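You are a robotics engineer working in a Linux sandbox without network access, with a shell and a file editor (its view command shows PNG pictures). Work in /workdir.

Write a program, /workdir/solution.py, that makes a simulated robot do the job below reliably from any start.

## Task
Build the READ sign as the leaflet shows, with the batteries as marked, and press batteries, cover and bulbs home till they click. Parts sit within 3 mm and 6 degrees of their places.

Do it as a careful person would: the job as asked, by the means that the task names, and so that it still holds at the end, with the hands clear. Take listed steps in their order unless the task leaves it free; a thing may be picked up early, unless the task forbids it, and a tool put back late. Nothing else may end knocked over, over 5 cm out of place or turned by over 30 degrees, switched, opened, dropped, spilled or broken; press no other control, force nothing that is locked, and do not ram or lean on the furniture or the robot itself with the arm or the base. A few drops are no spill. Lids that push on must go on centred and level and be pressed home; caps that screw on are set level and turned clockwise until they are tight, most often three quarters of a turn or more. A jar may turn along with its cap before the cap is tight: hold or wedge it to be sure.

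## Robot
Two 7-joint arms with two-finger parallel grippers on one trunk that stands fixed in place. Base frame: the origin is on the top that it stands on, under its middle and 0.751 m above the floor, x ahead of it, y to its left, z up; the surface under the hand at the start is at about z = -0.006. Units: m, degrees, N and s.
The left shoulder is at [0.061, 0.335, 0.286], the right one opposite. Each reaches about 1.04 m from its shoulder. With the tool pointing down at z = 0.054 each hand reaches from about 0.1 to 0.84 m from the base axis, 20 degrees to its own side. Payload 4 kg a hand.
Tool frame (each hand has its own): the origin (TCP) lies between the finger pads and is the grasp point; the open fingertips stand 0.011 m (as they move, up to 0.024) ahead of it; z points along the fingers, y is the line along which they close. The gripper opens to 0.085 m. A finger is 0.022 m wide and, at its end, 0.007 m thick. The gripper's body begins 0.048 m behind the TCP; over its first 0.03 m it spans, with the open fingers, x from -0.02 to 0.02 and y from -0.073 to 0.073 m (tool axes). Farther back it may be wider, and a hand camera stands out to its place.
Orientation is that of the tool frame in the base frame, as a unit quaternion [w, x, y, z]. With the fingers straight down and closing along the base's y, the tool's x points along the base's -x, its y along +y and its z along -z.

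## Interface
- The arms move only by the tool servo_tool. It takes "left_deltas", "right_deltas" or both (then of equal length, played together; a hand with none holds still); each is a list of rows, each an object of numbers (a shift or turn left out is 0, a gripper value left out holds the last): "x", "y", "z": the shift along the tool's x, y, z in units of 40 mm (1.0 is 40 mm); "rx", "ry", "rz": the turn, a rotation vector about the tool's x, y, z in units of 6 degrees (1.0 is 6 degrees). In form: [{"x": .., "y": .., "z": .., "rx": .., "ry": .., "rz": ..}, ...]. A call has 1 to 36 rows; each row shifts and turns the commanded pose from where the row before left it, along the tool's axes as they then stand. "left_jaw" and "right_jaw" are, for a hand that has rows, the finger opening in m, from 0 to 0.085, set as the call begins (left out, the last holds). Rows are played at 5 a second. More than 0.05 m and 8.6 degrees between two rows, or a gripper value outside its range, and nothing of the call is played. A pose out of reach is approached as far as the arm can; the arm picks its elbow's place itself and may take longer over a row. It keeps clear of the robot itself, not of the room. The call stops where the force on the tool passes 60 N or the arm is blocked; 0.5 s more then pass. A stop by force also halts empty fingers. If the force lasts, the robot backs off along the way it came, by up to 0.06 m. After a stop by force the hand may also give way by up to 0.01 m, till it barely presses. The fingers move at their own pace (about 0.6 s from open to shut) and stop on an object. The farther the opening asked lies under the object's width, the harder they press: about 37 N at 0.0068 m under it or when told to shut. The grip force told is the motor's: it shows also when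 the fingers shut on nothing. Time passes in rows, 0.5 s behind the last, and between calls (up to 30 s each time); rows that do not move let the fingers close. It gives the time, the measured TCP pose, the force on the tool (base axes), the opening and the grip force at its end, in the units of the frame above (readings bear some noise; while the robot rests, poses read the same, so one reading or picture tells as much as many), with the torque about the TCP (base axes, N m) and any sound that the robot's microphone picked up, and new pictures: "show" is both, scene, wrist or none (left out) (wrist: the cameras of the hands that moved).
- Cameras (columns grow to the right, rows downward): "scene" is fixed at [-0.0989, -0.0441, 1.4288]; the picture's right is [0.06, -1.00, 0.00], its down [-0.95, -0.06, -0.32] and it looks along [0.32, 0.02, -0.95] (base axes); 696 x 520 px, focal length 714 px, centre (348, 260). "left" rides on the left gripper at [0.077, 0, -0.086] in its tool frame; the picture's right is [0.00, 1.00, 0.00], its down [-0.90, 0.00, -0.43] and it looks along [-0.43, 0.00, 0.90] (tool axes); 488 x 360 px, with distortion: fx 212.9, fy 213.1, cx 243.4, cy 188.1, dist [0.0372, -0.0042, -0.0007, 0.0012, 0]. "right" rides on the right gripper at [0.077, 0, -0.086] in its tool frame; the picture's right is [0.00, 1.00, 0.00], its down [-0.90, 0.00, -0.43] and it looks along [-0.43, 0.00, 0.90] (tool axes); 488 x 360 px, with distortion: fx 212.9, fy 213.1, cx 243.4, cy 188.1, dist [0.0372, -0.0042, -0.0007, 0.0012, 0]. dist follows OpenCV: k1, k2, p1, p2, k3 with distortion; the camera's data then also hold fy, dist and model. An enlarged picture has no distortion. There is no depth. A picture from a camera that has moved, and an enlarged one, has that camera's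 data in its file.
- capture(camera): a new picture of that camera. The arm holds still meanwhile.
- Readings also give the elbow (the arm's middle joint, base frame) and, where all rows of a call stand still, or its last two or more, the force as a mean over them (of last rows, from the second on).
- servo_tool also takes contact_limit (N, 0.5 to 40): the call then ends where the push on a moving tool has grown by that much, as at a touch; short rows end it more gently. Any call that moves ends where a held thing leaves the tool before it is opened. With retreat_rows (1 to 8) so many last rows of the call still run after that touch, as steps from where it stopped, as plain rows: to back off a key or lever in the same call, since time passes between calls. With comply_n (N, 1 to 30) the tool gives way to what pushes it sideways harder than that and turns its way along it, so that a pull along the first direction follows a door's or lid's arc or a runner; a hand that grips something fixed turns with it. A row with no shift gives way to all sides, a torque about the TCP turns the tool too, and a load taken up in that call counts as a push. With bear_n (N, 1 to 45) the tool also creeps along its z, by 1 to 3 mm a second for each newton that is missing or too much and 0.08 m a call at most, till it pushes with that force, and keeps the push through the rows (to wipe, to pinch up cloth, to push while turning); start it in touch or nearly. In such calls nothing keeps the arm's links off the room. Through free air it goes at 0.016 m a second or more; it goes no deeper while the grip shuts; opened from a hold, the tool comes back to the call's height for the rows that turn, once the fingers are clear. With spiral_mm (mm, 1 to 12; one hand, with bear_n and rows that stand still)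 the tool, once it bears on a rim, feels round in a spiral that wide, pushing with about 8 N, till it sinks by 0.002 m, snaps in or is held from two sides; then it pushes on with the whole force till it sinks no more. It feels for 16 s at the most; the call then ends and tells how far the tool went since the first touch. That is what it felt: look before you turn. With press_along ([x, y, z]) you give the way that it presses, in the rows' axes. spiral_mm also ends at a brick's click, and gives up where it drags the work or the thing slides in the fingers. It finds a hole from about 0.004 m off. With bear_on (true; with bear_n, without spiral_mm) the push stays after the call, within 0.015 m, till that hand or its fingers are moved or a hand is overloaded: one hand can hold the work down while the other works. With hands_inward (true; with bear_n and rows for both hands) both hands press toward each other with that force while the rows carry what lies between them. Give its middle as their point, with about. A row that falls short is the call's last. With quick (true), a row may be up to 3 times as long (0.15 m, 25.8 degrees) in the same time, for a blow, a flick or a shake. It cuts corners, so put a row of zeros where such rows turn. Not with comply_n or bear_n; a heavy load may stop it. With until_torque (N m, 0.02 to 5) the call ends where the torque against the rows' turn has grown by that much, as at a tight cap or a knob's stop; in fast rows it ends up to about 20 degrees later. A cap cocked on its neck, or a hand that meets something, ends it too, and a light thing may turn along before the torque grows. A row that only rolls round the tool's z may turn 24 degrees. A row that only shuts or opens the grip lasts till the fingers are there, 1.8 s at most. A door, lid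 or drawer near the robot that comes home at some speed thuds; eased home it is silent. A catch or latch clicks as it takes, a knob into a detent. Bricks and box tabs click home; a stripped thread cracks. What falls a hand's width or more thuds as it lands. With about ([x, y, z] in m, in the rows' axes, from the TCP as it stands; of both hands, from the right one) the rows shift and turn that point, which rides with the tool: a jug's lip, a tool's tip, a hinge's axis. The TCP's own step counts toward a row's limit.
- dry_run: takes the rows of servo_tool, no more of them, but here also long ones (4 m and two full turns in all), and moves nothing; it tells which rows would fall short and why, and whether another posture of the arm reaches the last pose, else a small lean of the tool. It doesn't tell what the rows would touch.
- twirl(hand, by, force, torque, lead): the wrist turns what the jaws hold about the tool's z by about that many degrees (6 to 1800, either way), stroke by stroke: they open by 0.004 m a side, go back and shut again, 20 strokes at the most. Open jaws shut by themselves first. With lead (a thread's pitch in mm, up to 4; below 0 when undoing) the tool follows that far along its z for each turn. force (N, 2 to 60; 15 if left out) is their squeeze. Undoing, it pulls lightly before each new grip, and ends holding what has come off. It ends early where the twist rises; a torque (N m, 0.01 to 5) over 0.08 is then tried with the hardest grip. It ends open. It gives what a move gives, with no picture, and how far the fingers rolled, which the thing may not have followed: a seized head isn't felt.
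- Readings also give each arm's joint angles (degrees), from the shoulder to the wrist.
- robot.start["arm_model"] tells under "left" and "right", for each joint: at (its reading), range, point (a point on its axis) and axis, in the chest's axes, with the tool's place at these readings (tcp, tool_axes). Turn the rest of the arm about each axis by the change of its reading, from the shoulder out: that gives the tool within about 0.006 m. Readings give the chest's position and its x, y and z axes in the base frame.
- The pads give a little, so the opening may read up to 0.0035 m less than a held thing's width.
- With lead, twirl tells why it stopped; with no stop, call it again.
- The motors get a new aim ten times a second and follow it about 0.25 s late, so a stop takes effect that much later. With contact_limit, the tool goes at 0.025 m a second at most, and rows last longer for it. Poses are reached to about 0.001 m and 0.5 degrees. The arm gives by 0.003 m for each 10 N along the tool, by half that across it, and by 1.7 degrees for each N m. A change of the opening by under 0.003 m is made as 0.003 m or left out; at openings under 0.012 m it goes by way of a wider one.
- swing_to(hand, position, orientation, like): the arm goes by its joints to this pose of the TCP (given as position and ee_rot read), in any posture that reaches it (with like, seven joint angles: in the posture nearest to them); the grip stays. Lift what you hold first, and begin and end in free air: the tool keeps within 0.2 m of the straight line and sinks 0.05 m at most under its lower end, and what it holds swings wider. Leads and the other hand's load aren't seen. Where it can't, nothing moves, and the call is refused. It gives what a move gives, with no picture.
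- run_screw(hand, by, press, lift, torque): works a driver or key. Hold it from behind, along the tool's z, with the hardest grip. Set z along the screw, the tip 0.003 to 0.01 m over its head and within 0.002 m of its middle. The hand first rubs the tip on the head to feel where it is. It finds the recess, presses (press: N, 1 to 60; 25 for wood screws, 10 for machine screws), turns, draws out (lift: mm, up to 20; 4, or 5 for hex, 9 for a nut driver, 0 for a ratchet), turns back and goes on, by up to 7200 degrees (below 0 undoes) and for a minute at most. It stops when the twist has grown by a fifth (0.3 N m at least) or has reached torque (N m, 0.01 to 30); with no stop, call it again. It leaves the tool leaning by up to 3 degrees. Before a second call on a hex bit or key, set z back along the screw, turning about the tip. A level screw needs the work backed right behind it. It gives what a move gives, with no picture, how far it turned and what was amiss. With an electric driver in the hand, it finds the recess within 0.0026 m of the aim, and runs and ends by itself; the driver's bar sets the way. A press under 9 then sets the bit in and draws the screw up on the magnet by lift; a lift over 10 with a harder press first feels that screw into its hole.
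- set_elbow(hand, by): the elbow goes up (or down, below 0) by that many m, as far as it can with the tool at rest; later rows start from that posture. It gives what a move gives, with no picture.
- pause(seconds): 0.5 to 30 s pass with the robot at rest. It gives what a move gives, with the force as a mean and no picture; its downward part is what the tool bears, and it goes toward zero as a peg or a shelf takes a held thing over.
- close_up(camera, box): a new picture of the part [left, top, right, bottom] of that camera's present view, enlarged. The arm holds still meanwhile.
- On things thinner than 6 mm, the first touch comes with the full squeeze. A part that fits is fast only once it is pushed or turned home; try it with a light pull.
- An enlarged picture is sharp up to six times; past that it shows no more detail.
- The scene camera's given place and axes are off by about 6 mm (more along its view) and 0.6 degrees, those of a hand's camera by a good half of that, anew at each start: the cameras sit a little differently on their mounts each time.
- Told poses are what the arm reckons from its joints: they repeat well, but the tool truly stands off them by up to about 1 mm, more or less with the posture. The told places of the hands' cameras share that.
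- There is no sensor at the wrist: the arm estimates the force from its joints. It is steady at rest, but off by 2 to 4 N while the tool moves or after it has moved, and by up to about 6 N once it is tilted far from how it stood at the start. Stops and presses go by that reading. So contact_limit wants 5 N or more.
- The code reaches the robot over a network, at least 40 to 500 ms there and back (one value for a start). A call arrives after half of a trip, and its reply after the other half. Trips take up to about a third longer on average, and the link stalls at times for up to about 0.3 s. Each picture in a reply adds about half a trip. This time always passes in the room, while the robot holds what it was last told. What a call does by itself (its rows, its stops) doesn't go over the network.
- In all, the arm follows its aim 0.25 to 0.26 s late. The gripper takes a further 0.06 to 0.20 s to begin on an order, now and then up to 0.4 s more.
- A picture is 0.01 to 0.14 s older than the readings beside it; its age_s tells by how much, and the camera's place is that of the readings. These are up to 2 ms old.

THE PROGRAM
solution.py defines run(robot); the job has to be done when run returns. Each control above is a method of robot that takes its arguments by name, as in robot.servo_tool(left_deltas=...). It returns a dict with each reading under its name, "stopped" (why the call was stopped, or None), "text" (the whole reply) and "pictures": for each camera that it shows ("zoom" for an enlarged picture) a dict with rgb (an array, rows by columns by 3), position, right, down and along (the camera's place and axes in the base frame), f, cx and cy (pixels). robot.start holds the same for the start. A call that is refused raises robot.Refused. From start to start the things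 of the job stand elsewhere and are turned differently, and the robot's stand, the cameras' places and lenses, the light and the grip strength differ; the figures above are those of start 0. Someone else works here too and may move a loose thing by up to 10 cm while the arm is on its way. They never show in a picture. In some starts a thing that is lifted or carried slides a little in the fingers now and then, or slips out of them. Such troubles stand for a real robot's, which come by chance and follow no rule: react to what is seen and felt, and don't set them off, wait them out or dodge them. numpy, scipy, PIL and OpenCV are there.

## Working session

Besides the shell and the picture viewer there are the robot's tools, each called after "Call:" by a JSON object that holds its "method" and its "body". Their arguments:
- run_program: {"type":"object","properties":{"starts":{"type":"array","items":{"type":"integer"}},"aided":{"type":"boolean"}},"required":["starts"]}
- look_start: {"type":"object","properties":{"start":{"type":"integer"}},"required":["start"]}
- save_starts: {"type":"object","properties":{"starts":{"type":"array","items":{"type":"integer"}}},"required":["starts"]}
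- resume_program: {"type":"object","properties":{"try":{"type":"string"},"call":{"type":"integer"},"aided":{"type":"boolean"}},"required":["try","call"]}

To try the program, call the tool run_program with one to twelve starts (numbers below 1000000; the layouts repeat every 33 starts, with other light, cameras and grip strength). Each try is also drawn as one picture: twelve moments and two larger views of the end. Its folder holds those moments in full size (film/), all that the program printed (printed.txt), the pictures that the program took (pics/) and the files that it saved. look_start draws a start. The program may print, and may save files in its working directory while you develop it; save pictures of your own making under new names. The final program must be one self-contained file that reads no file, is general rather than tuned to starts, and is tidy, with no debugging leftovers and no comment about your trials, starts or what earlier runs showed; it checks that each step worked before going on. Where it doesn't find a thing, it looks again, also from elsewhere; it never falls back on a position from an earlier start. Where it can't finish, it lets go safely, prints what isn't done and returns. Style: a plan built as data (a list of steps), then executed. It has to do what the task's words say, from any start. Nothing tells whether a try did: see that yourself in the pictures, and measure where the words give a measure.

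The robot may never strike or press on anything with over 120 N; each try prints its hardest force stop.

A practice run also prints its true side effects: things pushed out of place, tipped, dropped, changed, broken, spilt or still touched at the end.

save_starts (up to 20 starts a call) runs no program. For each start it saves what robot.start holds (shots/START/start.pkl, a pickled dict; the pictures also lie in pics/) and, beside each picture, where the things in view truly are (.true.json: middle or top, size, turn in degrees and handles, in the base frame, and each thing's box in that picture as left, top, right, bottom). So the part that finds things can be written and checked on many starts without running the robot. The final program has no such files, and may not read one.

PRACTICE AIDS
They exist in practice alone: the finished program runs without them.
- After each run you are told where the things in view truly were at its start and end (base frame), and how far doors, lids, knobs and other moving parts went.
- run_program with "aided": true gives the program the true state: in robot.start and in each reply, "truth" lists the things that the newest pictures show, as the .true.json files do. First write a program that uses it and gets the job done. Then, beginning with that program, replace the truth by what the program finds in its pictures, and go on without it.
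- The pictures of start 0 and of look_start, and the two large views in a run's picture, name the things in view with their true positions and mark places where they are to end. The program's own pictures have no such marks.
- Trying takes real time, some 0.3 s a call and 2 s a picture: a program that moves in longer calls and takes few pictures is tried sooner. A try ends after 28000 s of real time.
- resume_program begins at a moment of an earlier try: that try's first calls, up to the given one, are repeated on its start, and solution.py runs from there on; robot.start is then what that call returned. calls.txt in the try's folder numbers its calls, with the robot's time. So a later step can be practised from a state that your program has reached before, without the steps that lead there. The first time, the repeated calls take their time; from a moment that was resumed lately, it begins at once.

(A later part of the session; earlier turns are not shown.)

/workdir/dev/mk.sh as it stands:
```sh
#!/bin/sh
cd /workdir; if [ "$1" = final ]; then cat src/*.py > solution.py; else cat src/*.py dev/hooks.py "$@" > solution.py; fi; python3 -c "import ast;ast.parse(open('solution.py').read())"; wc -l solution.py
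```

```bash
cd /workdir && export OMP_NUM_THREADS=1; timeout 500 python3 dev/reg.py 'discover|measure' 41 47; cat /tmp/lay0; dev/mk.sh
```

```text
41 S1 discover 30 [('yellow bulb', 5), ('teal bulb', 6), ('battery', 5)] was found 15 of 15 57s
41 S48 discover 3 [('letter R', 1)] was found 1 of 1 1s
41 S79 discover 3 [('yellow bulb', 2)] was found 1 of 1 1s
41 S112 discover 3 [('letter D', 1)] was found 1 of 1 1s
41 37 135s
47 S1 discover 30 [('cover', 6), ('pink bulb', 10)] was found 15 of 15 46s
47 S56 discover 3 [('letter D', 0), ('letter A', 1)] was found 1 of 2 15s
47 S58 discover 30 [('letter A', 0)] was found 0 of 1 28s
47 S60 discover 36 [('letter A', None)] was found 0 of 1 0s
47 S62 discover 30 [('letter A', 0)] was found 0 of 1 26s
47 S64 discover 36 [('letter A', None)] was found 0 of 1 0s
47 S77 discover 30 [('letter A', 2)] was found 1 of 1 16s
47  S79 <letter A [ 313.2 -311.     8.7] z[ 84 -33]> . -> False 2s NOW True err 0.6
47 S82 discover 3 [('letter A', 1)] was found 0 of 1 8s
47 S84 discover 30 [('letter A', 2)] was found 1 of 1 17s
47  S86 <letter A [ 315.2 -305.8   20.9] z[ 84 -29]> . -> False 2s NOW True err 0.8
47 S89 discover 3 [('letter A', 1)] was found 0 of 1 7s
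47 S91 discover 30 [('letter A', 2)] was found 0 of 1 16s
47 S93 discover 36 [('letter A', None)] was found 0 of 1 0s
47 S95 discover 30 [('letter A', 2)] was found 1 of 1 24s
47  S97 <letter A [ 315.  -307.6   17. ] z[ 84 -29]> . -> False 2s NOW True err 0.7
47 S100 discover 3 [('letter A', 1)] was found 0 of 1 7s
47 S102 discover 30 [('letter A', 1)] was found 1 of 1 16s
47  S104 <letter A [ 315.5 -305.5   17.6] z[ 81 -23]> . -> False 2s NOW True err 0.5
47 S107 discover 3 [('letter A', 0)] was found 0 of 1 7s
47 S109 discover 30 [('letter A', 1)] was found 1 of 1 16s
47  S111 <letter A [ 314.  -307.8   21.3] z[ 83 -31]> . -> False 2s NOW True err 0.7
47 S114 discover 3 [('letter A', 1)] was found 0 of 1 7s
47 S116 discover 30 [('letter A', 1)] was found 1 of 1 24s
47  S118 <letter A [ 315.  -305.3   20.5] z[ 84 -30]> . -> False 2s NOW True err 0.7
47 S121 discover 3 [('letter A', 1)] was found 0 of 1 7s
0 22s battery@[  42 -207    7] h66 stage:r19/19 c23 l0/0 c7
1 7s 
2 8s 
3 36s purple bulb@[-48 416  12] h-172 stage:r10/10 c25 l9/65 c10
4 42s 
5 11s 
6 16s cover@[ 199 -171   10] h87 r50/50 c26 | pink bulb@[139 296  12] h162 l14/81 c22
7 56s teal bulb@[-137  329    5] h-115 DRAG29,0 stage:r21/15 c18 l59/15 c9
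8 34s purple bulb@[-22 417  12] h-168 stage:r20/20 c25 l19/54 c9
9 9s 
10 15s 
11 26s 
12 17s 
13 8s 
14 47s yellow bulb@[-139  441    5] h77 DRAG29,0 stage:r19/9 c27 l59/14 c12
15 18s 
16 74s teal bulb@[-18 417  12] h154 stage:r20/20 c24 l19/55 c9 | purple bulb@[-123  322    5] h-11 DRAG29,-90 DRAG29,-90 r17/79 c20
17 22s 
2305 solution.py
```

Call:
{"method": "run_program", "body": {"starts": [47,34,35,37,38,42,43,44,46,48,50,51], "aided": true}}

```text
start 47: the program ran to its end; ended at 2536 s after 822 calls; force stops 0; side effects: none; picture: runs/018_start47/film.png
truly, at the start (base frame, m): teal letter middle [0.348, -0.332, 0.049], turned -91.0 degrees; yellow letter middle [0.347, -0.432, 0.049], turned -91.0 degrees; purple letter middle [0.243, -0.331, 0.049], turned -91.0 degrees; pink letter middle [0.242, -0.431, 0.049], turned -91.0 degrees; rechargeable battery middle [0.482, 0.122, 0.007], turned 175.0 degrees; rechargeable battery middle [0.378, 0.068, 0.009], turned 102.0 degrees; battery cover middle [0.422, -0.241, 0.012], turned -174.0 degrees; pink bulb middle [0.426, 0.24, 0.012], turned -8.0 degrees; pink bulb middle [0.166, 0.17, 0.007], turned -115.0 degrees; yellow bulb middle [0.13, 0.35, 0.004], turned 139.0 degrees; yellow bulb middle [0.31, 0.145, 0.024], turned -91.0 degrees; teal bulb middle [0.412, 0.181, 0.012], turned -148.0 degrees; teal bulb middle [0.399, 0.301, 0.012], turned 45.0 degrees; purple bulb middle [0.355, 0.228, 0.012], turned -130.0 degrees; purple bulb middle [0.366, 0.146, 0.012], turned -1.0 degrees; leaflet middle [0.661, -0.012, 0.347], turned -81.0 degrees
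truly, at the end (base frame, m): teal letter middle [0.267, -0.126, 0.065], turned -91.0 degrees; yellow letter middle [0.268, -0.046, 0.065], turned -91.0 degrees; purple letter middle [0.265, -0.206, 0.065], turned -91.0 degrees; pink letter middle [0.269, 0.034, 0.065], turned -91.0 degrees; rechargeable battery middle [0.316, -0.119, 0.037], turned -91.0 degrees; rechargeable battery middle [0.317, -0.055, 0.037], turned -91.0 degrees; battery cover middle [0.317, -0.087, 0.04], turned 89.0 degrees; pink bulb middle [0.216, 0.015, 0.037], turned -151.0 degrees; pink bulb middle [0.216, 0.055, 0.037], turned 118.0 degrees; yellow bulb middle [0.118, 0.348, 0.004], turned 137.0 degrees; yellow bulb middle [0.215, -0.025, 0.037], turned -176.0 degrees; teal bulb middle [0.412, 0.181, 0.012], turned -150.0 degrees; teal bulb middle [0.399, 0.301, 0.012], turned 45.0 degrees; purple bulb middle [0.355, 0.228, 0.012], turned -131.0 degrees; purple bulb middle [0.366, 0.146, 0.012], turned -1.0 degrees; purple t-shirt middle [0.287, 0.478, 0.038], its own corners (two of the hem, then the upper outer ends) [[0.294, 0.384, -0.002], [0.268, 0.489, -0.004], [0.416, 0.396, 0.006], [0.226, 0.41, -0.005]], the middle of its top edge [0.321, 0.587, -0.001], 12% lying open
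Not done: yellow bulb, teal bulb, teal bulb, purple bulb, purple bulb
real 3580 s, cpu 500 s, 3 setbacks | #318 letter A: the right arm stopped on its way: stopped (right hand | #319 letter A: the letter A slipped out of the fingers | #820 yellow bulb: no room to press the yellow bulb

start 34: the program ran to its end; ended at 2137 s after 851 calls; force stops 1, the hardest at 61 N; side effects: none; picture: runs/018_start34/film.png
truly, at the start (base frame, m): teal letter middle [0.372, -0.238, 0.045], turned -86.0 degrees; yellow letter middle [0.379, -0.337, 0.045], turned -86.0 degrees; purple letter middle [0.267, -0.245, 0.045], turned -86.0 degrees; pink letter middle [0.275, -0.345, 0.045], turned -86.0 degrees; rechargeable battery middle [0.384, 0.018, 0.005], turned 8.0 degrees; rechargeable battery middle [0.451, 0.051, 0.005], turned 12.0 degrees; battery cover middle [0.384, -0.105, 0.008], turned -87.0 degrees; pink bulb middle [0.405, 0.277, 0.008], turned 70.0 degrees; pink bulb middle [0.356, 0.413, 0.008], turned 158.0 degrees; yellow bulb middle [0.341, 0.342, 0.008], turned -77.0 degrees; yellow bulb middle [0.095, 0.119, 0.0], turned -41.0 degrees; teal bulb middle [0.164, 0.258, 0.008], turned 42.0 degrees; teal bulb middle [0.399, 0.322, 0.008], turned -62.0 degrees; purple bulb middle [0.288, 0.282, 0.02], turned -86.0 degrees; purple bulb middle [0.338, 0.297, 0.008], turned -146.0 degrees; wing nut middle [0.533, 0.06, 0.132], turned -86.0 degrees
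truly, at the end (base frame, m): teal letter middle [0.274, -0.038, 0.061], turned -85.0 degrees; yellow letter middle [0.267, 0.041, 0.061], turned -86.0 degrees; purple letter middle [0.281, -0.119, 0.061], turned -85.0 degrees; pink letter middle [0.261, 0.12, 0.061], turned -85.0 degrees; rechargeable battery middle [0.318, 0.037, 0.033], turned -85.0 degrees; rechargeable battery middle [0.323, -0.027, 0.033], turned -85.0 degrees; battery cover middle [0.32, 0.005, 0.036], turned -85.0 degrees; pink bulb middle [0.207, 0.136, 0.033], turned -126.0 degrees; pink bulb middle [0.21, 0.096, 0.033], turned -131.0 degrees; yellow bulb middle [0.217, 0.017, 0.033], turned -161.0 degrees; yellow bulb middle [0.214, 0.057, 0.033], turned 49.0 degrees; teal bulb middle [0.22, -0.023, 0.033], turned -126.0 degrees; teal bulb middle [0.224, -0.063, 0.033], turned -176.0 degrees; purple bulb middle [0.227, -0.103, 0.033], turned 100.0 degrees; purple bulb middle [0.23, -0.143, 0.033], turned 156.0 degrees; purple t-shirt middle [0.24, 0.564, 0.034], its own corners (two of the hem, then the upper outer ends) [[0.255, 0.471, -0.006], [0.22, 0.573, -0.008], [0.374, 0.493, 0.002], [0.185, 0.491, -0.008]], the middle of its top edge [0.264, 0.676, -0.005], 12% lying open
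The sign is built.
real 2656 s, cpu 229 s, 0 setbacks

start 35: the program ran to its end; ended at 2025 s after 833 calls; force stops 0; side effects: none; picture: runs/018_start35/film.png
truly, at the start (base frame, m): teal letter middle [0.356, -0.284, 0.048], turned -92.0 degrees; yellow letter middle [0.352, -0.384, 0.048], turned -92.0 degrees; purple letter middle [0.251, -0.279, 0.048], turned -92.0 degrees; pink letter middle [0.247, -0.379, 0.048], turned -92.0 degrees; rechargeable battery middle [0.407, -0.149, 0.008], turned 176.0 degrees; rechargeable battery middle [0.466, -0.233, 0.008], turned -72.0 degrees; battery cover middle [0.459, -0.065, 0.011], turned -107.0 degrees; pink bulb middle [0.173, 0.171, 0.004], turned 152.0 degrees; pink bulb middle [0.262, 0.245, 0.023], turned -92.0 degrees; yellow bulb middle [0.168, 0.215, 0.003], turned -152.0 degrees; yellow bulb middle [0.206, 0.357, 0.01], turned 122.0 degrees; teal bulb middle [0.106, 0.069, 0.004], turned -3.0 degrees; teal bulb middle [0.336, 0.338, 0.023], turned -92.0 degrees; purple bulb middle [0.395, 0.334, 0.011], turned -106.0 degrees; purple bulb middle [0.373, 0.211, 0.011], turned -80.0 degrees; violet card middle [0.666, 0.209, 0.14], turned -2.0 degrees
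truly, at the end (base frame, m): teal letter middle [0.279, -0.076, 0.064], turned -92.0 degrees; yellow letter middle [0.282, 0.004, 0.064], turned -92.0 degrees; purple letter middle [0.276, -0.156, 0.064], turned -92.0 degrees; pink letter middle [0.285, 0.084, 0.064], turned -92.0 degrees; rechargeable battery middle [0.331, -0.006, 0.036], turned -92.0 degrees; battery cover middle [0.33, -0.038, 0.039], turned -92.0 degrees; pink bulb middle [0.234, 0.106, 0.036], turned -139.0 degrees; pink bulb middle [0.232, 0.066, 0.036], turned 167.0 degrees; yellow bulb middle [0.231, 0.026, 0.036], turned 53.0 degrees; yellow bulb middle [0.229, -0.014, 0.036], turned -168.0 degrees; teal bulb middle [0.227, -0.054, 0.036], turned 129.0 degrees; teal bulb middle [0.226, -0.094, 0.036], turned -112.0 degrees; purple bulb middle [0.223, -0.174, 0.036], turned 178.0 degrees; purple bulb middle [0.224, -0.134, 0.036], turned -165.0 degrees; purple t-shirt middle [0.316, 0.527, 0.037], its own corners (two of the hem, then the upper outer ends) [[0.32, 0.433, -0.003], [0.297, 0.539, -0.005], [0.441, 0.442, 0.006], [0.253, 0.461, -0.005]], the middle of its top edge [0.352, 0.636, -0.002], 12% lying open
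The sign is built.
real 2609 s, cpu 299 s, 1 setbacks | #169 cover: the cover is no longer where it was

start 37: the program ran to its end; ended at 2629 s after 1024 calls; force stops 0; side effects: none; picture: runs/018_start37/film.png
truly, at the start (base frame, m): teal letter middle [0.37, -0.352, 0.045], turned -86.0 degrees; yellow letter middle [0.376, -0.452, 0.045], turned -86.0 degrees; purple letter middle [0.265, -0.359, 0.045], turned -86.0 degrees; pink letter middle [0.271, -0.458, 0.045], turned -86.0 degrees; rechargeable battery middle [0.458, -0.1, 0.004], turned 109.0 degrees; rechargeable battery middle [0.419, 0.038, 0.005], turned -153.0 degrees; battery cover middle [0.458, -0.205, 0.008], turned -41.0 degrees; pink bulb middle [0.421, 0.157, 0.008], turned 73.0 degrees; pink bulb middle [0.108, 0.138, 0.0], turned -22.0 degrees; yellow bulb middle [0.38, 0.274, 0.008], turned -140.0 degrees; yellow bulb middle [0.165, 0.249, 0.007], turned 30.0 degrees; teal bulb middle [0.399, 0.21, 0.008], turned 160.0 degrees; teal bulb middle [0.13, 0.275, 0.0], turned -175.0 degrees; purple bulb middle [0.331, 0.295, 0.008], turned 117.0 degrees; purple bulb middle [0.351, 0.13, 0.008], turned -123.0 degrees; leaflet middle [0.648, -0.135, 0.343], turned -91.0 degrees
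truly, at the end (base frame, m): teal letter middle [0.273, -0.152, 0.061], turned -86.0 degrees; yellow letter middle [0.267, -0.073, 0.061], turned -86.0 degrees; purple letter middle [0.277, -0.233, 0.061], turned -86.0 degrees; pink letter middle [0.262, 0.007, 0.061], turned -86.0 degrees; rechargeable battery middle [0.318, -0.078, 0.032], turned -87.0 degrees; rechargeable battery middle [0.322, -0.142, 0.033], turned -87.0 degrees; battery cover middle [0.32, -0.11, 0.036], turned 94.0 degrees; pink bulb middle [0.212, -0.016, 0.033], turned -175.0 degrees; pink bulb middle [0.209, 0.023, 0.033], turned 68.0 degrees; yellow bulb middle [0.217, -0.096, 0.033], turned -177.0 degrees; yellow bulb middle [0.214, -0.056, 0.033], turned -127.0 degrees; teal bulb middle [0.219, -0.136, 0.033], turned -177.0 degrees; teal bulb middle [0.14, 0.283, 0.0], turned -159.0 degrees; purple bulb middle [0.226, -0.256, 0.033], turned -103.0 degrees; purple bulb middle [0.224, -0.216, 0.033], turned 107.0 degrees; purple t-shirt middle [0.247, 0.451, 0.034], its own corners (two of the hem, then the upper outer ends) [[0.261, 0.357, -0.006], [0.227, 0.46, -0.008], [0.38, 0.378, 0.002], [0.191, 0.378, -0.009]], the middle of its top edge [0.272, 0.563, -0.006], 12% lying open
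Not done: teal bulb
real 3410 s, cpu 475 s, 0 setbacks

start 38: the program ran to its end; ended at 2465 s after 1588 calls; force stops 0; side effects: none; picture: runs/018_start38/film.png
truly, at the start (base frame, m): teal letter middle [0.399, -0.278, 0.052], turned -89.0 degrees; yellow letter middle [0.401, -0.378, 0.052], turned -89.0 degrees; purple letter middle [0.294, -0.281, 0.052], turned -89.0 degrees; pink letter middle [0.296, -0.381, 0.052], turned -89.0 degrees; rechargeable battery middle [0.516, 0.116, 0.01], turned 1.0 degrees; rechargeable battery middle [0.492, 0.021, 0.012], turned 166.0 degrees; battery cover middle [0.473, -0.087, 0.015], turned -78.0 degrees; pink bulb middle [0.449, 0.298, 0.015], turned -41.0 degrees; pink bulb middle [0.27, 0.243, 0.027], turned -89.0 degrees; yellow bulb middle [0.386, 0.297, 0.015], turned -133.0 degrees; yellow bulb middle [0.186, 0.097, 0.007], turned 147.0 degrees; teal bulb middle [0.213, 0.326, 0.015], turned 41.0 degrees; teal bulb middle [0.338, 0.341, 0.027], turned -89.0 degrees; purple bulb middle [0.419, 0.214, 0.015], turned -114.0 degrees; purple bulb middle [0.355, 0.393, 0.014], turned -161.0 degrees; leaflet middle [0.669, 0.067, 0.35], turned -90.0 degrees
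truly, at the end (base frame, m): teal letter middle [0.308, -0.075, 0.068], turned -89.0 degrees; purple letter middle [0.31, -0.156, 0.068], turned -89.0 degrees; pink letter middle [0.305, 0.084, 0.068], turned -89.0 degrees; rechargeable battery middle [0.358, -0.066, 0.04], turned -89.0 degrees; rechargeable battery middle [0.357, -0.002, 0.04], turned -89.0 degrees; battery cover middle [0.357, -0.034, 0.043], turned 91.0 degrees; pink bulb middle [0.253, 0.063, 0.04], turned -135.0 degrees; pink bulb middle [0.252, 0.103, 0.04], turned 154.0 degrees; yellow bulb middle [0.255, -0.017, 0.04], turned -179.0 degrees; teal bulb middle [0.257, -0.097, 0.04], turned 64.0 degrees; purple bulb middle [0.257, -0.136, 0.04], turned 121.0 degrees; purple bulb middle [0.258, -0.176, 0.04], turned -137.0 degrees; purple t-shirt middle [0.305, 0.529, 0.041], its own corners (two of the hem, then the upper outer ends) [[0.316, 0.435, 0.001], [0.286, 0.539, -0.001], [0.436, 0.452, 0.009], [0.247, 0.459, -0.002]], the middle of its top edge [0.334, 0.64, 0.002], 12% lying open
The sign is built.
real 3203 s, cpu 195 s, 1 setbacks | #595 teal bulb: something near the teal bulb has moved

start 42: the program ran to its end; ended at 1866 s after 847 calls; force stops 0; side effects: none; picture: runs/018_start42/film.png
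truly, at the start (base frame, m): teal letter middle [0.393, -0.248, 0.054], turned -92.0 degrees; yellow letter middle [0.39, -0.348, 0.054], turned -92.0 degrees; purple letter middle [0.288, -0.245, 0.054], turned -92.0 degrees; rechargeable battery middle [0.419, 0.038, 0.014], turned 91.0 degrees; rechargeable battery middle [0.51, 0.128, 0.013], turned 9.0 degrees; battery cover middle [0.499, -0.177, 0.017], turned -91.0 degrees; pink bulb middle [0.244, 0.425, 0.016], turned 51.0 degrees; pink bulb middle [0.494, 0.305, 0.016], turned -6.0 degrees; yellow bulb middle [0.169, 0.347, 0.009], turned 54.0 degrees; yellow bulb middle [0.455, 0.265, 0.016], turned 80.0 degrees; teal bulb middle [0.291, 0.231, 0.029], turned -92.0 degrees; teal bulb middle [0.406, 0.258, 0.016], turned 80.0 degrees; purple bulb middle [0.401, 0.415, 0.016], turned -23.0 degrees; purple bulb middle [0.218, 0.222, 0.011], turned -124.0 degrees; blotter pad middle [0.68, -0.356, 0.145], turned -2.0 degrees; wing nut middle [0.583, 0.032, 0.141], turned -92.0 degrees
truly, at the end (base frame, m): teal letter middle [0.313, -0.04, 0.07], turned -92.0 degrees; yellow letter middle [0.315, 0.04, 0.07], turned -92.0 degrees; purple letter middle [0.31, -0.12, 0.07], turned -92.0 degrees; pink letter middle [0.317, 0.12, 0.07], turned -92.0 degrees; rechargeable battery middle [0.365, 0.03, 0.041], turned -92.0 degrees; rechargeable battery middle [0.363, -0.033, 0.041], turned -92.0 degrees; battery cover middle [0.364, -0.001, 0.045], turned 88.0 degrees; pink bulb middle [0.265, 0.101, 0.042], turned -168.0 degrees; pink bulb middle [0.266, 0.141, 0.042], turned -152.0 degrees; yellow bulb middle [0.262, 0.021, 0.042], turned -133.0 degrees; yellow bulb middle [0.263, 0.061, 0.042], turned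 -138.0 degrees; teal bulb middle [0.261, -0.019, 0.042], turned 178.0 degrees; teal bulb middle [0.26, -0.059, 0.042], turned 178.0 degrees; purple bulb middle [0.258, -0.139, 0.042], turned -125.0 degrees; purple bulb middle [0.259, -0.099, 0.042], turned 118.0 degrees; purple t-shirt middle [0.343, 0.563, 0.043], its own corners (two of the hem, then the upper outer ends) [[0.348, 0.469, 0.002], [0.324, 0.574, 0.001], [0.469, 0.479, 0.011], [0.281, 0.496, 0.0]], the middle of its top edge [0.378, 0.672, 0.003], 12% lying open
The sign is built.
real 2617 s, cpu 354 s, 2 setbacks | #87 battery: something near the battery has moved | #208 cover: cannot make out the cover in the fingers

start 43: the program ran to its end; ended at 2604 s after 1081 calls; force stops 0; side effects: none; picture: runs/018_start43/film.png
truly, at the start (base frame, m): teal letter middle [0.39, -0.344, 0.048], turned -90.0 degrees; yellow letter middle [0.389, -0.444, 0.048], turned -90.0 degrees; purple letter middle [0.285, -0.344, 0.048], turned -90.0 degrees; pink letter middle [0.284, -0.444, 0.048], turned -90.0 degrees; rechargeable battery middle [0.398, 0.099, 0.008], turned 168.0 degrees; rechargeable battery middle [0.412, -0.054, 0.008], turned 86.0 degrees; battery cover middle [0.474, -0.269, 0.011], turned 51.0 degrees; pink bulb middle [0.401, 0.194, 0.011], turned 45.0 degrees; pink bulb middle [0.408, 0.318, 0.011], turned -61.0 degrees; yellow bulb middle [0.423, 0.247, 0.011], turned 106.0 degrees; yellow bulb middle [0.188, 0.28, 0.003], turned 90.0 degrees; teal bulb middle [0.277, 0.132, 0.023], turned -90.0 degrees; teal bulb middle [0.458, 0.184, 0.011], turned -17.0 degrees; purple bulb middle [0.233, 0.191, 0.011], turned -66.0 degrees; purple bulb middle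 [0.227, 0.12, 0.011], turned -103.0 degrees; wing nut middle [0.574, -0.06, 0.135], turned -90.0 degrees
truly, at the end (base frame, m): teal letter middle [0.306, -0.138, 0.064], turned -90.0 degrees; yellow letter middle [0.307, -0.059, 0.064], turned -90.0 degrees; purple letter middle [0.306, -0.219, 0.064], turned -90.0 degrees; rechargeable battery middle [0.356, -0.131, 0.036], turned -90.0 degrees; rechargeable battery middle [0.356, -0.067, 0.036], turned -90.0 degrees; battery cover middle [0.356, -0.099, 0.039], turned 90.0 degrees; pink bulb middle [0.255, 0.042, 0.036], turned 168.0 degrees; pink bulb middle [0.255, 0.002, 0.036], turned -152.0 degrees; yellow bulb middle [0.254, -0.078, 0.036], turned 179.0 degrees; teal bulb middle [0.254, -0.158, 0.036], turned 119.0 degrees; purple bulb middle [0.253, -0.238, 0.036], turned -107.0 degrees; purple bulb middle [0.254, -0.198, 0.036], turned 165.0 degrees; purple t-shirt middle [0.321, 0.465, 0.037], its own corners (two of the hem, then the upper outer ends) [[0.329, 0.371, -0.003], [0.302, 0.476, -0.005], [0.45, 0.384, 0.005], [0.261, 0.397, -0.006]], the middle of its top edge [0.354, 0.575, -0.002], 12% lying open
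The sign is built.
real 3536 s, cpu 499 s, 7 setbacks | #170 cover: the cover is no longer where it was | #288 letter E: the letter E or something near it has moved | #305 letter E: the letter E or something near it has moved | #366 letter E: the letter E or something near it has moved | #422 letter E: the letter E or something near it has moved

start 44: the program ran to its end; ended at 1862 s after 870 calls; force stops 0; side effects: none; picture: runs/018_start44/film.png
truly, at the start (base frame, m): teal letter middle [0.331, -0.359, 0.05], turned -96.0 degrees; yellow letter middle [0.321, -0.459, 0.05], turned -96.0 degrees; purple letter middle [0.226, -0.349, 0.05], turned -96.0 degrees; pink letter middle [0.216, -0.449, 0.05], turned -96.0 degrees; rechargeable battery middle [0.397, 0.053, 0.01], turned -85.0 degrees; rechargeable battery middle [0.459, 0.087, 0.01], turned 12.0 degrees; battery cover middle [0.452, -0.157, 0.013], turned 57.0 degrees; pink bulb middle [0.136, 0.02, 0.006], turned 137.0 degrees; pink bulb middle [0.222, 0.141, 0.013], turned 23.0 degrees; yellow bulb middle [0.392, 0.259, 0.013], turned 113.0 degrees; yellow bulb middle [0.412, 0.109, 0.013], turned -25.0 degrees; teal bulb middle [0.18, 0.27, 0.006], turned 160.0 degrees; teal bulb middle [0.443, 0.249, 0.013], turned 127.0 degrees; purple bulb middle [0.213, 0.193, 0.013], turned -108.0 degrees; purple bulb middle [0.273, 0.221, 0.025], turned -96.0 degrees; leaflet middle [0.638, -0.072, 0.349], turned -94.0 degrees
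truly, at the end (base frame, m): teal letter middle [0.266, -0.148, 0.066], turned -96.0 degrees; yellow letter middle [0.274, -0.068, 0.066], turned -96.0 degrees; purple letter middle [0.258, -0.226, 0.066], turned -95.0 degrees; pink letter middle [0.283, 0.012, 0.066], turned -96.0 degrees; rechargeable battery middle [0.323, -0.081, 0.038], turned -96.0 degrees; rechargeable battery middle [0.317, -0.144, 0.038], turned -96.0 degrees; battery cover middle [0.32, -0.113, 0.042], turned 84.0 degrees; pink bulb middle [0.229, -0.003, 0.039], turned 140.0 degrees; pink bulb middle [0.233, 0.037, 0.039], turned 112.0 degrees; yellow bulb middle [0.221, -0.082, 0.039], turned -174.0 degrees; yellow bulb middle [0.225, -0.043, 0.039], turned -171.0 degrees; teal bulb middle [0.217, -0.122, 0.039], turned 114.0 degrees; teal bulb middle [0.213, -0.162, 0.039], turned 171.0 degrees; purple bulb middle [0.209, -0.202, 0.039], turned 146.0 degrees; purple bulb middle [0.205, -0.242, 0.039], turned 71.0 degrees; purple t-shirt middle [0.338, 0.453, 0.04], its own corners (two of the hem, then the upper outer ends) [[0.337, 0.358, -0.001], [0.321, 0.465, -0.003], [0.459, 0.36, 0.008], [0.272, 0.39, -0.003]], the middle of its top edge [0.381, 0.559, 0.0], 12% lying open
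The sign is built.
real 2598 s, cpu 279 s, 2 setbacks | #93 battery: the battery slipped out of the fingers | #484 pink bulb: cannot make out the pink bulb in the fingers

start 46: the program ran to its end; ended at 1716 s after 754 calls; force stops 0; side effects: none; picture: runs/018_start46/film.png
truly, at the start (base frame, m): teal letter middle [0.336, -0.334, 0.046], turned -96.0 degrees; yellow letter middle [0.325, -0.434, 0.046], turned -96.0 degrees; purple letter middle [0.232, -0.323, 0.046], turned -96.0 degrees; pink letter middle [0.221, -0.423, 0.046], turned -96.0 degrees; rechargeable battery middle [0.441, 0.096, 0.006], turned -9.0 degrees; rechargeable battery middle [0.422, -0.3, 0.006], turned 177.0 degrees; battery cover middle [0.439, -0.141, 0.009], turned -160.0 degrees; pink bulb middle [0.411, 0.212, 0.009], turned -147.0 degrees; pink bulb middle [0.139, 0.075, 0.001], turned 31.0 degrees; yellow bulb middle [0.239, 0.297, 0.009], turned 71.0 degrees; yellow bulb middle [0.444, 0.294, 0.009], turned -15.0 degrees; teal bulb middle [0.21, 0.175, 0.008], turned 139.0 degrees; teal bulb middle [0.484, 0.156, 0.009], turned -81.0 degrees; purple bulb middle [0.397, 0.338, 0.008], turned 97.0 degrees; purple bulb middle [0.415, 0.14, 0.009], turned 172.0 degrees; wing nut middle [0.549, -0.071, 0.133], turned -96.0 degrees
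truly, at the end (base frame, m): teal letter middle [0.274, -0.121, 0.062], turned -96.0 degrees; yellow letter middle [0.282, -0.042, 0.062], turned -96.0 degrees; purple letter middle [0.265, -0.202, 0.062], turned -96.0 degrees; pink letter middle [0.291, 0.037, 0.062], turned -96.0 degrees; rechargeable battery middle [0.331, -0.056, 0.034], turned -96.0 degrees; rechargeable battery middle [0.324, -0.119, 0.034], turned -96.0 degrees; battery cover middle [0.328, -0.087, 0.037], turned 84.0 degrees; pink bulb middle [0.237, 0.023, 0.034], turned -157.0 degrees; pink bulb middle [0.241, 0.063, 0.034], turned 178.0 degrees; yellow bulb middle [0.233, -0.017, 0.034], turned -173.0 degrees; yellow bulb middle [0.228, -0.056, 0.034], turned 110.0 degrees; teal bulb middle [0.224, -0.096, 0.034], turned 173.0 degrees; teal bulb middle [0.22, -0.136, 0.034], turned 174.0 degrees; purple bulb middle [0.211, -0.216, 0.034], turned 113.0 degrees; purple bulb middle [0.215, -0.176, 0.034], turned 173.0 degrees; purple t-shirt middle [0.351, 0.477, 0.035], its own corners (two of the hem, then the upper outer ends) [[0.349, 0.383, -0.005], [0.334, 0.49, -0.007], [0.471, 0.383, 0.003], [0.285, 0.416, -0.008]], the middle of its top edge [0.395, 0.584, -0.004], 12% lying open
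The sign is built.
real 2452 s, cpu 292 s, 0 setbacks

start 48: the program ran to its end; ended at 2081 s after 845 calls; force stops 0; side effects: none; picture: runs/018_start48/film.png
truly, at the start (base frame, m): teal letter middle [0.405, -0.269, 0.048], turned -88.0 degrees; yellow letter middle [0.408, -0.369, 0.048], turned -88.0 degrees; purple letter middle [0.3, -0.272, 0.048], turned -88.0 degrees; pink letter middle [0.303, -0.372, 0.048], turned -88.0 degrees; rechargeable battery middle [0.431, -0.046, 0.008], turned -152.0 degrees; rechargeable battery middle [0.504, 0.088, 0.008], turned -123.0 degrees; battery cover middle [0.522, -0.086, 0.011], turned 108.0 degrees; pink bulb middle [0.342, 0.301, 0.023], turned -88.0 degrees; pink bulb middle [0.164, 0.096, 0.003], turned 142.0 degrees; yellow bulb middle [0.195, 0.375, 0.006], turned -141.0 degrees; yellow bulb middle [0.233, 0.237, 0.011], turned 43.0 degrees; teal bulb middle [0.458, 0.233, 0.011], turned 98.0 degrees; teal bulb middle [0.417, 0.335, 0.011], turned -169.0 degrees; purple bulb middle [0.397, 0.399, 0.01], turned 152.0 degrees; purple bulb middle [0.398, 0.253, 0.011], turned 61.0 degrees; wing nut middle [0.581, -0.058, 0.135], turned -88.0 degrees
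truly, at the end (base frame, m): teal letter middle [0.314, -0.067, 0.064], turned -88.0 degrees; yellow letter middle [0.311, 0.013, 0.064], turned -88.0 degrees; purple letter middle [0.316, -0.147, 0.064], turned -88.0 degrees; pink letter middle [0.308, 0.093, 0.064], turned -88.0 degrees; rechargeable battery middle [0.361, 0.007, 0.036], turned -88.0 degrees; rechargeable battery middle [0.363, -0.057, 0.036], turned -88.0 degrees; battery cover middle [0.362, -0.025, 0.039], turned 92.0 degrees; pink bulb middle [0.257, 0.071, 0.036], turned 46.0 degrees; pink bulb middle [0.255, 0.111, 0.036], turned -134.0 degrees; yellow bulb middle [0.165, 0.202, 0.003], turned -133.0 degrees; yellow bulb middle [0.258, 0.031, 0.036], turned -149.0 degrees; teal bulb middle [0.458, 0.233, 0.011], turned 98.0 degrees; teal bulb middle [0.417, 0.335, 0.011], turned -169.0 degrees; purple bulb middle [0.398, 0.399, 0.01], turned 152.0 degrees; purple bulb middle [0.398, 0.253, 0.011], turned 61.0 degrees; purple t-shirt middle [0.307, 0.537, 0.037], its own corners (two of the hem, then the upper outer ends) [[0.318, 0.444, -0.003], [0.287, 0.547, -0.005], [0.438, 0.461, 0.005], [0.249, 0.467, -0.006]], the middle of its top edge [0.335, 0.648, -0.002], 12% lying open
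Not done: yellow bulb, teal bulb, teal bulb, purple bulb, purple bulb
real 2451 s, cpu 217 s, 13 setbacks | #638 yellow bulb: the yellow bulb or something near it has moved | #655 yellow bulb: the yellow bulb or something near it has moved | #672 yellow bulb: the yellow bulb or something near it has moved | #689 yellow bulb: the yellow bulb or something near it has moved | #706 yellow bulb: the yellow bulb or something near it has moved

start 50: the program ran to its end; ended at 3999 s after 2579 calls; force stops 0; side effects: none; picture: runs/018_start50/film.png
truly, at the start (base frame, m): teal letter middle [0.381, -0.299, 0.053], turned -88.0 degrees; yellow letter middle [0.385, -0.399, 0.053], turned -88.0 degrees; purple letter middle [0.276, -0.303, 0.053], turned -88.0 degrees; pink letter middle [0.28, -0.403, 0.053], turned -88.0 degrees; rechargeable battery middle [0.392, 0.116, 0.013], turned 54.0 degrees; rechargeable battery middle [0.397, -0.02, 0.013], turned -126.0 degrees; battery cover middle [0.485, -0.156, 0.016], turned -79.0 degrees; pink bulb middle [0.39, 0.341, 0.016], turned -134.0 degrees; pink bulb middle [0.365, 0.295, 0.016], turned -167.0 degrees; yellow bulb middle [0.439, 0.259, 0.016], turned -50.0 degrees; yellow bulb middle [0.155, 0.332, 0.008], turned -87.0 degrees; teal bulb middle [0.398, 0.205, 0.016], turned 45.0 degrees; teal bulb middle [0.153, 0.369, 0.008], turned 156.0 degrees; purple bulb middle [0.366, 0.246, 0.016], turned 83.0 degrees; purple bulb middle [0.193, 0.196, 0.016], turned 60.0 degrees; leaflet middle [0.656, 0.063, 0.351], turned -80.0 degrees
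truly, at the end (base frame, m): teal letter middle [0.287, -0.098, 0.069], turned -87.0 degrees; yellow letter middle [0.284, -0.018, 0.069], turned -87.0 degrees; purple letter middle [0.291, -0.178, 0.069], turned -88.0 degrees; pink letter middle [0.281, 0.062, 0.069], turned -88.0 degrees; rechargeable battery middle [0.337, -0.088, 0.042], turned -88.0 degrees; rechargeable battery middle [0.334, -0.024, 0.041], turned -87.0 degrees; battery cover middle [0.336, -0.056, 0.044], turned -88.0 degrees; pink bulb middle [0.23, 0.04, 0.041], turned -148.0 degrees; pink bulb middle [0.228, 0.08, 0.041], turned -133.0 degrees; yellow bulb middle [0.231, 0.0, 0.041], turned -163.0 degrees; yellow bulb middle [0.233, -0.04, 0.041], turned 74.0 degrees; teal bulb middle [0.235, -0.08, 0.041], turned -178.0 degrees; teal bulb middle [0.236, -0.12, 0.041], turned -54.0 degrees; purple bulb middle [0.24, -0.2, 0.041], turned -89.0 degrees; purple bulb middle [0.238, -0.16, 0.041], turned 122.0 degrees; purple t-shirt middle [0.274, 0.506, 0.042], its own corners (two of the hem, then the upper outer ends) [[0.286, 0.413, 0.002], [0.255, 0.516, 0.0], [0.406, 0.431, 0.01], [0.218, 0.435, -0.001]], the middle of its top edge [0.302, 0.618, 0.003], 12% lying open
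The sign is built.
real 5037 s, cpu 307 s, 0 setbacks

start 51: the program ran to its end; ended at 2231 s after 888 calls; force stops 0; side effects: none; picture: runs/018_start51/film.png
truly, at the start (base frame, m): teal letter middle [0.371, -0.212, 0.053], turned -89.0 degrees; yellow letter middle [0.372, -0.312, 0.053], turned -89.0 degrees; purple letter middle [0.266, -0.213, 0.053], turned -89.0 degrees; pink letter middle [0.267, -0.313, 0.053], turned -89.0 degrees; rechargeable battery middle [0.481, -0.112, 0.013], turned -98.0 degrees; rechargeable battery middle [0.422, 0.079, 0.017], turned 91.0 degrees; battery cover middle [0.423, -0.051, 0.016], turned -89.0 degrees; pink bulb middle [0.407, 0.384, 0.016], turned 38.0 degrees; pink bulb middle [0.318, 0.456, 0.016], turned 106.0 degrees; yellow bulb middle [0.175, 0.307, 0.011], turned -163.0 degrees; yellow bulb middle [0.319, 0.264, 0.028], turned -89.0 degrees; teal bulb middle [0.385, 0.423, 0.016], turned -151.0 degrees; teal bulb middle [0.366, 0.289, 0.016], turned -140.0 degrees; purple bulb middle [0.419, 0.329, 0.016], turned 93.0 degrees; purple bulb middle [0.138, 0.41, 0.008], turned -153.0 degrees; wing nut middle [0.551, -0.004, 0.14], turned -89.0 degrees
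truly, at the end (base frame, m): teal letter middle [0.283, -0.008, 0.069], turned -89.0 degrees; yellow letter middle [0.281, 0.071, 0.069], turned -89.0 degrees; purple letter middle [0.284, -0.089, 0.069], turned -89.0 degrees; pink letter middle [0.28, 0.152, 0.069], turned -89.0 degrees; rechargeable battery middle [0.332, 0.001, 0.041], turned -89.0 degrees; rechargeable battery middle [0.331, 0.065, 0.041], turned -89.0 degrees; battery cover middle [0.332, 0.033, 0.044], turned -89.0 degrees; pink bulb middle [0.227, 0.171, 0.041], turned -135.0 degrees; pink bulb middle [0.228, 0.131, 0.041], turned -137.0 degrees; yellow bulb middle [0.229, 0.051, 0.041], turned -130.0 degrees; yellow bulb middle [0.228, 0.091, 0.041], turned -153.0 degrees; teal bulb middle [0.231, -0.029, 0.041], turned -164.0 degrees; teal bulb middle [0.23, 0.011, 0.041], turned -179.0 degrees; purple bulb middle [0.232, -0.069, 0.041], turned -179.0 degrees; purple bulb middle [0.232, -0.109, 0.041], turned -89.0 degrees; purple t-shirt middle [0.286, 0.596, 0.042], its own corners (two of the hem, then the upper outer ends) [[0.295, 0.502, 0.002], [0.267, 0.606, 0.0], [0.416, 0.517, 0.01], [0.227, 0.526, -0.001]], the middle of its top edge [0.316, 0.707, 0.003], 12% lying open
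The sign is built.
real 2695 s, cpu 235 s, 1 setbacks | #163 battery: the battery slipped out of the fingers
```

```bash
cd /workdir && dev/lg 47 | grep -v " swing \|review\|track_sign" | tail -75 | cut -c1-175 | head -60; echo ======; dev/lg 37 | grep -v " swing \|review\|track_sign\|move S\|inspect\|work_on\|press S" | grep -A8 -B1 "^ drag <" | cut -c1-175 | head -60
```

```text
 measure S197 <yellow bulb [126. 355.1 7.3] z[75 69]> . -> True 2s
 move S199 <yellow bulb [126. 355.1 7.3] z[75 69]> . . -> None 2s
 make_way <yellow bulb [126. 355.1 7.3] z[75 69]> seat10
 move S200 <yellow bulb [126. 355.1 7.3] z[75 69]> . . -> None 4s
 move S201 <yellow bulb [126. 355.1 7.3] z[75 69]> . . -> None 2s
 move S202 <yellow bulb [126. 355.1 7.3] z[75 69]> . . -> None 4s
 move S203 <yellow bulb [126. 355.1 7.3] z[75 69]> . . -> None 4s
 drag <yellow bulb [126. 355.1 7.3] z[75 69]>
 press S205 <yellow bulb [126. 355.1 7.3] z[75 69]> -> . 0s
 drag S204 <yellow bulb [126. 355.1 7.3] z[75 69]> -> . 0s
 #750 servo r t2193 [ 270.1 -560.1 300. ] F[-2.0, 4.1, -2.0] w0.0 {'right_jaw': 0.0} 
 #753 servo r t2208 [138.3 351.6 39.9] F[-2.1, 2.6, 0.1] w0.0 
 #754 servo r t2211 [155.3 351.3 30.7] F[-1.4, 2.7, 0.9] w0.0 {'bear_n': 5} 
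 #755 servo r t2212 [156. 351.3 69.4] F[-2.0, 1.7, -0.2] w0.0 
work_on seat10
 inspect <yellow bulb [135. 355.1 7.3] z[75 69]>
 measure S207 <yellow bulb [125.1 354.9 7.3] z[74 70]> . -> True 2s
 move S209 <yellow bulb [125.1 354.9 7.3] z[74 70]> . . -> None 2s
 make_way <yellow bulb [125.1 354.9 7.3] z[74 70]> seat10
 move S210 <yellow bulb [125.1 354.9 7.3] z[74 70]> . . -> None 5s
 move S211 <yellow bulb [125.1 354.9 7.3] z[74 70]> . . -> None 2s
 move S212 <yellow bulb [125.1 354.9 7.3] z[74 70]> . . -> None 4s
 move S213 <yellow bulb [125.1 354.9 7.3] z[74 70]> . . -> None 5s
 drag <yellow bulb [125.1 354.9 7.3] z[74 70]>
 press S215 <yellow bulb [125.1 354.9 7.3] z[74 70]> -> . 0s
 drag S214 <yellow bulb [125.1 354.9 7.3] z[74 70]> -> . 0s
 #769 servo r t2284 [ 269.9 -559.7 299.8] F[-2.6, 3.0, -2.4] w0.0 {'right_jaw': 0.0} 
 #772 servo r t2298 [137.4 354.9 40.2] F[-2.4, 4.0, 1.8] w0.0 
 #773 servo r t2302 [156.9 354.6 29.8] F[-1.2, 2.9, 1.1] w0.0 {'bear_n': 5} 
 #774 servo r t2303 [154.9 354.3 67.8] F[-0.6, 4.4, -2.7] w0.0 
work_on seat10
 inspect <yellow bulb [134.1 354.9 7.3] z[74 70]>
 measure S217 <yellow bulb [123.7 354.1 7.3] z[75 71]> . -> True 2s
 move S219 <yellow bulb [123.7 354.1 7.3] z[75 71]> . . -> None 2s
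 make_way <yellow bulb [123.7 354.1 7.3] z[75 71]> seat10
 move S220 <yellow bulb [123.7 354.1 7.3] z[75 71]> . . -> None 5s
 move S221 <yellow bulb [123.7 354.1 7.3] z[75 71]> . . -> None 2s
 move S222 <yellow bulb [123.7 354.1 7.3] z[75 71]> . . -> None 4s
 move S223 <yellow bulb [123.7 354.1 7.3] z[75 71]> . . -> None 5s
 drag <yellow bulb [123.7 354.1 7.3] z[75 71]>
 press S225 <yellow bulb [123.7 354.1 7.3] z[75 71]> -> . 0s
 drag S224 <yellow bulb [123.7 354.1 7.3] z[75 71]> -> . 0s
 #787 servo l t2368 [174.1 299.6 122.7] F[0.4, 1.3, 0.6] w0.0 {'left_jaw': 0.0} 
 #789 servo l t2382 [141.1 349.1 36.1] F[-0.8, 1.1, 0.8] w0.0 TOUCH
 #790 servo l t2385 [159.4 349.2 23.1] F[-0.7, 0.6, 0.4] w0.0 {'bear_n': 5} 
 #791 servo l t2387 [159. 348.9 62.7] F[1.0, 2.0, -1.5] w0.0 
work_on seat10
 inspect <yellow bulb [132.7 354.1 7.3] z[75 71]>
 measure S227 <yellow bulb [123.5 354. 7.3] z[75 72]> . -> True 2s
 move S229 <yellow bulb [123.5 354. 7.3] z[75 72]> . . -> None 2s
 make_way <yellow bulb [123.5 354. 7.3] z[75 72]> seat10
 move S230 <yellow bulb [123.5 354. 7.3] z[75 72]> . . -> None 4s
 move S231 <yellow bulb [123.5 354. 7.3] z[75 72]> . . -> None 2s
 move S232 <yellow bulb [123.5 354. 7.3] z[75 72]> . . -> None 4s
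 move S233 <yellow bulb [123.5 354. 7.3] z[75 72]> . . -> None 5s
 drag <yellow bulb [123.5 354. 7.3] z[75 72]>
 press S235 <yellow bulb [123.5 354. 7.3] z[75 72]> -> . 0s
 drag S234 <yellow bulb [123.5 354. 7.3] z[75 72]> -> . 0s
 #804 servo l t2448 [173. 298.6 122.6] F[-0.9, 1.5, 0.5] w0.0 {'left_jaw': 0.0} 
 #806 servo l t2462 [141. 349.1 36.1] F[-0.6, 0.8, 0.7] w0.0 TOUCH
======
 make_way <teal bulb [126. 280.5 2.4] z[ 76 129]> seat12
 drag <teal bulb [126. 280.5 2.4] z[ 76 129]>
 drag S144 <teal bulb [126. 280.5 2.4] z[ 76 129]> -> . 0s
 #692 servo r t1472 [ 270.4 -560.1 299.7] F[-1.0, -2.3, 0.5] w0.0 {'right_jaw': 0.0} 
 #695 servo r t1487 [133.2 270.2 35. ] F[-0.2, -2.7, 1.7] w0.0 
 #696 servo r t1490 [150. 263.6 26.5] F[-1.3, -2.4, 5.0] w0.0 {'bear_n': 5} 
 #697 servo r t1492 [148.5 262.7 65.1] F[0.3, -3.1, -1.3] w0.0 
 measure S147 <teal bulb [130. 282.2 2.4] z[ 75 124]> . -> True 1s
 make_way <teal bulb [130. 282.2 2.4] z[ 75 124]> seat12
 drag <teal bulb [130. 282.2 2.4] z[ 75 124]>
 drag S154 <teal bulb [130. 282.2 2.4] z[ 75 124]> -> . 0s
 #710 servo r t1547 [ 270. -560. 299.8] F[0.3, -2.4, 0.0] w0.0 {'right_jaw': 0.0} 
 #713 servo r t1562 [134.3 270.4 35.3] F[-0.1, -2.8, 1.1] w0.0 
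 #714 servo r t1565 [152.4 270. 29.1] F[1.8, -4.0, 1.6] w0.0 {'bear_n': 5} 
 #715 servo r t1566 [151.3 270.2 69.1] F[-1.1, -3.9, -0.7] w0.0 
 measure S157 <teal bulb [136.6 285.9 2.4] z[ 75 111]> . -> True 1s
 make_way <teal bulb [136.6 285.9 2.4] z[ 75 111]> seat12
 drag <teal bulb [136.6 285.9 2.4] z[ 75 111]>
 drag S164 <teal bulb [136.6 285.9 2.4] z[ 75 111]> -> . 0s
 #728 servo r t1622 [ 269.8 -560. 299.7] F[0.9, -2.7, -1.2] w0.0 {'right_jaw': 0.0} 
 #731 servo r t1634 [137.8 273.4 34.9] F[-0.6, -3.3, 0.9] w0.0 
 #732 servo r t1637 [152.1 266.5 30.2] F[-1.9, -3.4, 4.3] w0.0 {'bear_n': 5} 
 #733 servo r t1639 [153.7 266.4 68.6] F[0.9, -2.8, -1.6] w0.0 
 measure S167 <teal bulb [138.4 286.9 2.4] z[ 75 106]> . -> True 1s
 make_way <teal bulb [138.4 286.9 2.4] z[ 75 106]> seat12
 drag <teal bulb [138.4 286.9 2.4] z[ 75 106]>
 drag S174 <teal bulb [138.4 286.9 2.4] z[ 75 106]> -> . 0s
 #746 servo r t1689 [ 270.5 -560.2 300.1] F[0.4, -3.3, -0.8] w0.0 {'right_jaw': 0.0} 
 #749 servo r t1701 [139. 274.5 35. ] F[-1.3, -3.2, -0.6] w0.0 
 #750 servo r t1704 [154.9 267.8 29.7] F[-0.2, -4.2, -0.3] w0.0 {'bear_n': 5} 
 #751 servo r t1705 [155.3 267.2 68.4] F[-0.6, -4.3, -1.0] w0.0 
 measure S177 <purple bulb [349.7 136.4 9.3] z[ 76 102]> . -> True 1s
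 pick <right lean 29/46 w24+4 tip[ 3.6 -0. -3.4] c10.8>
 #765 servo r t1742 [ 269.7 -560.4 300.3] F[-1.7, -2.2, -1.0] w28.0 {'right_jaw': 0.028} 
--
 make_way <teal bulb [137.2 287.8 2.4] z[ 75 108]> seat12
 drag <teal bulb [137.2 287.8 2.4] z[ 75 108]>
 drag S200 <teal bulb [137.2 287.8 2.4] z[ 75 108]> -> . 0s
 #853 servo r t1962 [ 228.9 -301.1 57.6] F[-0.7, -3.7, -2.5] w0.0 {'right_jaw': 0.0} 
 #857 servo r t1976 [137.7 275. 34.6] F[-0.1, -3.1, -0.7] w0.0 
 #858 servo r t1979 [154. 269. 30.5] F[-2.6, -4.3, 3.7] w0.0 {'bear_n': 5} 
 #859 servo r t1981 [154.4 267.8 67.4] F[0.3, -3.9, -2.0] w0.0 
 measure S203 <teal bulb [137.3 287.8 2.4] z[ 75 108]> . -> True 2s
 make_way <teal bulb [137.3 287.8 2.4] z[ 75 108]> seat12
 drag <teal bulb [137.3 287.8 2.4] z[ 75 108]>
 drag S210 <teal bulb [137.3 287.8 2.4] z[ 75 108]> -> . 0s
 #872 servo r t2033 [ 270. -560.5 299.4] F[-1.0, -4.1, -1.4] w0.0 {'right_jaw': 0.0} 
 #875 servo r t2045 [138.3 275.8 34.8] F[0.0, -3.5, -1.8] w0.0 
 #876 servo r t2048 [153.3 269.2 30.4] F[-1.7, -1.5, 2.3] w0.0 {'bear_n': 5} 
 #877 servo r t2050 [154.3 268.3 68.8] F[-1.3, -3.8, -2.0] w0.0 
 measure S213 <teal bulb [137.3 287.8 2.4] z[ 74 109]> . -> True 2s
 make_way <teal bulb [137.3 287.8 2.4] z[ 74 109]> seat12
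 drag <teal bulb [137.3 287.8 2.4] z[ 74 109]>
 drag S220 <teal bulb [137.3 287.8 2.4] z[ 74 109]> -> . 0s
 #890 servo r t2104 [ 269.9 -559.6 300.5] F[-1.3, -1.0, -0.2] w0.0 {'right_jaw': 0.0} 
 #893 servo r t2116 [138.3 274.9 34.6] F[-1.2, -2.8, -0.3] w0.0 
 #894 servo r t2119 [153.6 268.9 30.5] F[-2.7, -4.1, 3.5] w0.0 {'bear_n': 5} 
 #895 servo r t2120 [154.3 267.6 67.5] F[-1.2, -4.9, -2.0] w0.0 
 measure S223 <teal bulb [137.4 288.1 2.4] z[ 75 109]> . -> True 1s
 make_way <teal bulb [137.4 288.1 2.4] z[ 75 109]> seat12
```

```bash
cd /workdir && for s in 38 50; do dev/lg $s | grep -c REFUSED;  dev/lg $s | grep REFUSED | sort | uniq -c; dev/lg $s | cut -c1-150 | uniq -c | awk '$1>5{print prev; print} {prev=$0}'; done; grep -c "^ drag <" runs/01[678]*/log.txt | grep -v ":0"
```

```text
427
      1  REFUSED swing_to left it found no way there; nothing moved
    426  REFUSED swing_to right it found no way there; nothing moved
929
    929  REFUSED swing_to left it found no way there; nothing moved
```

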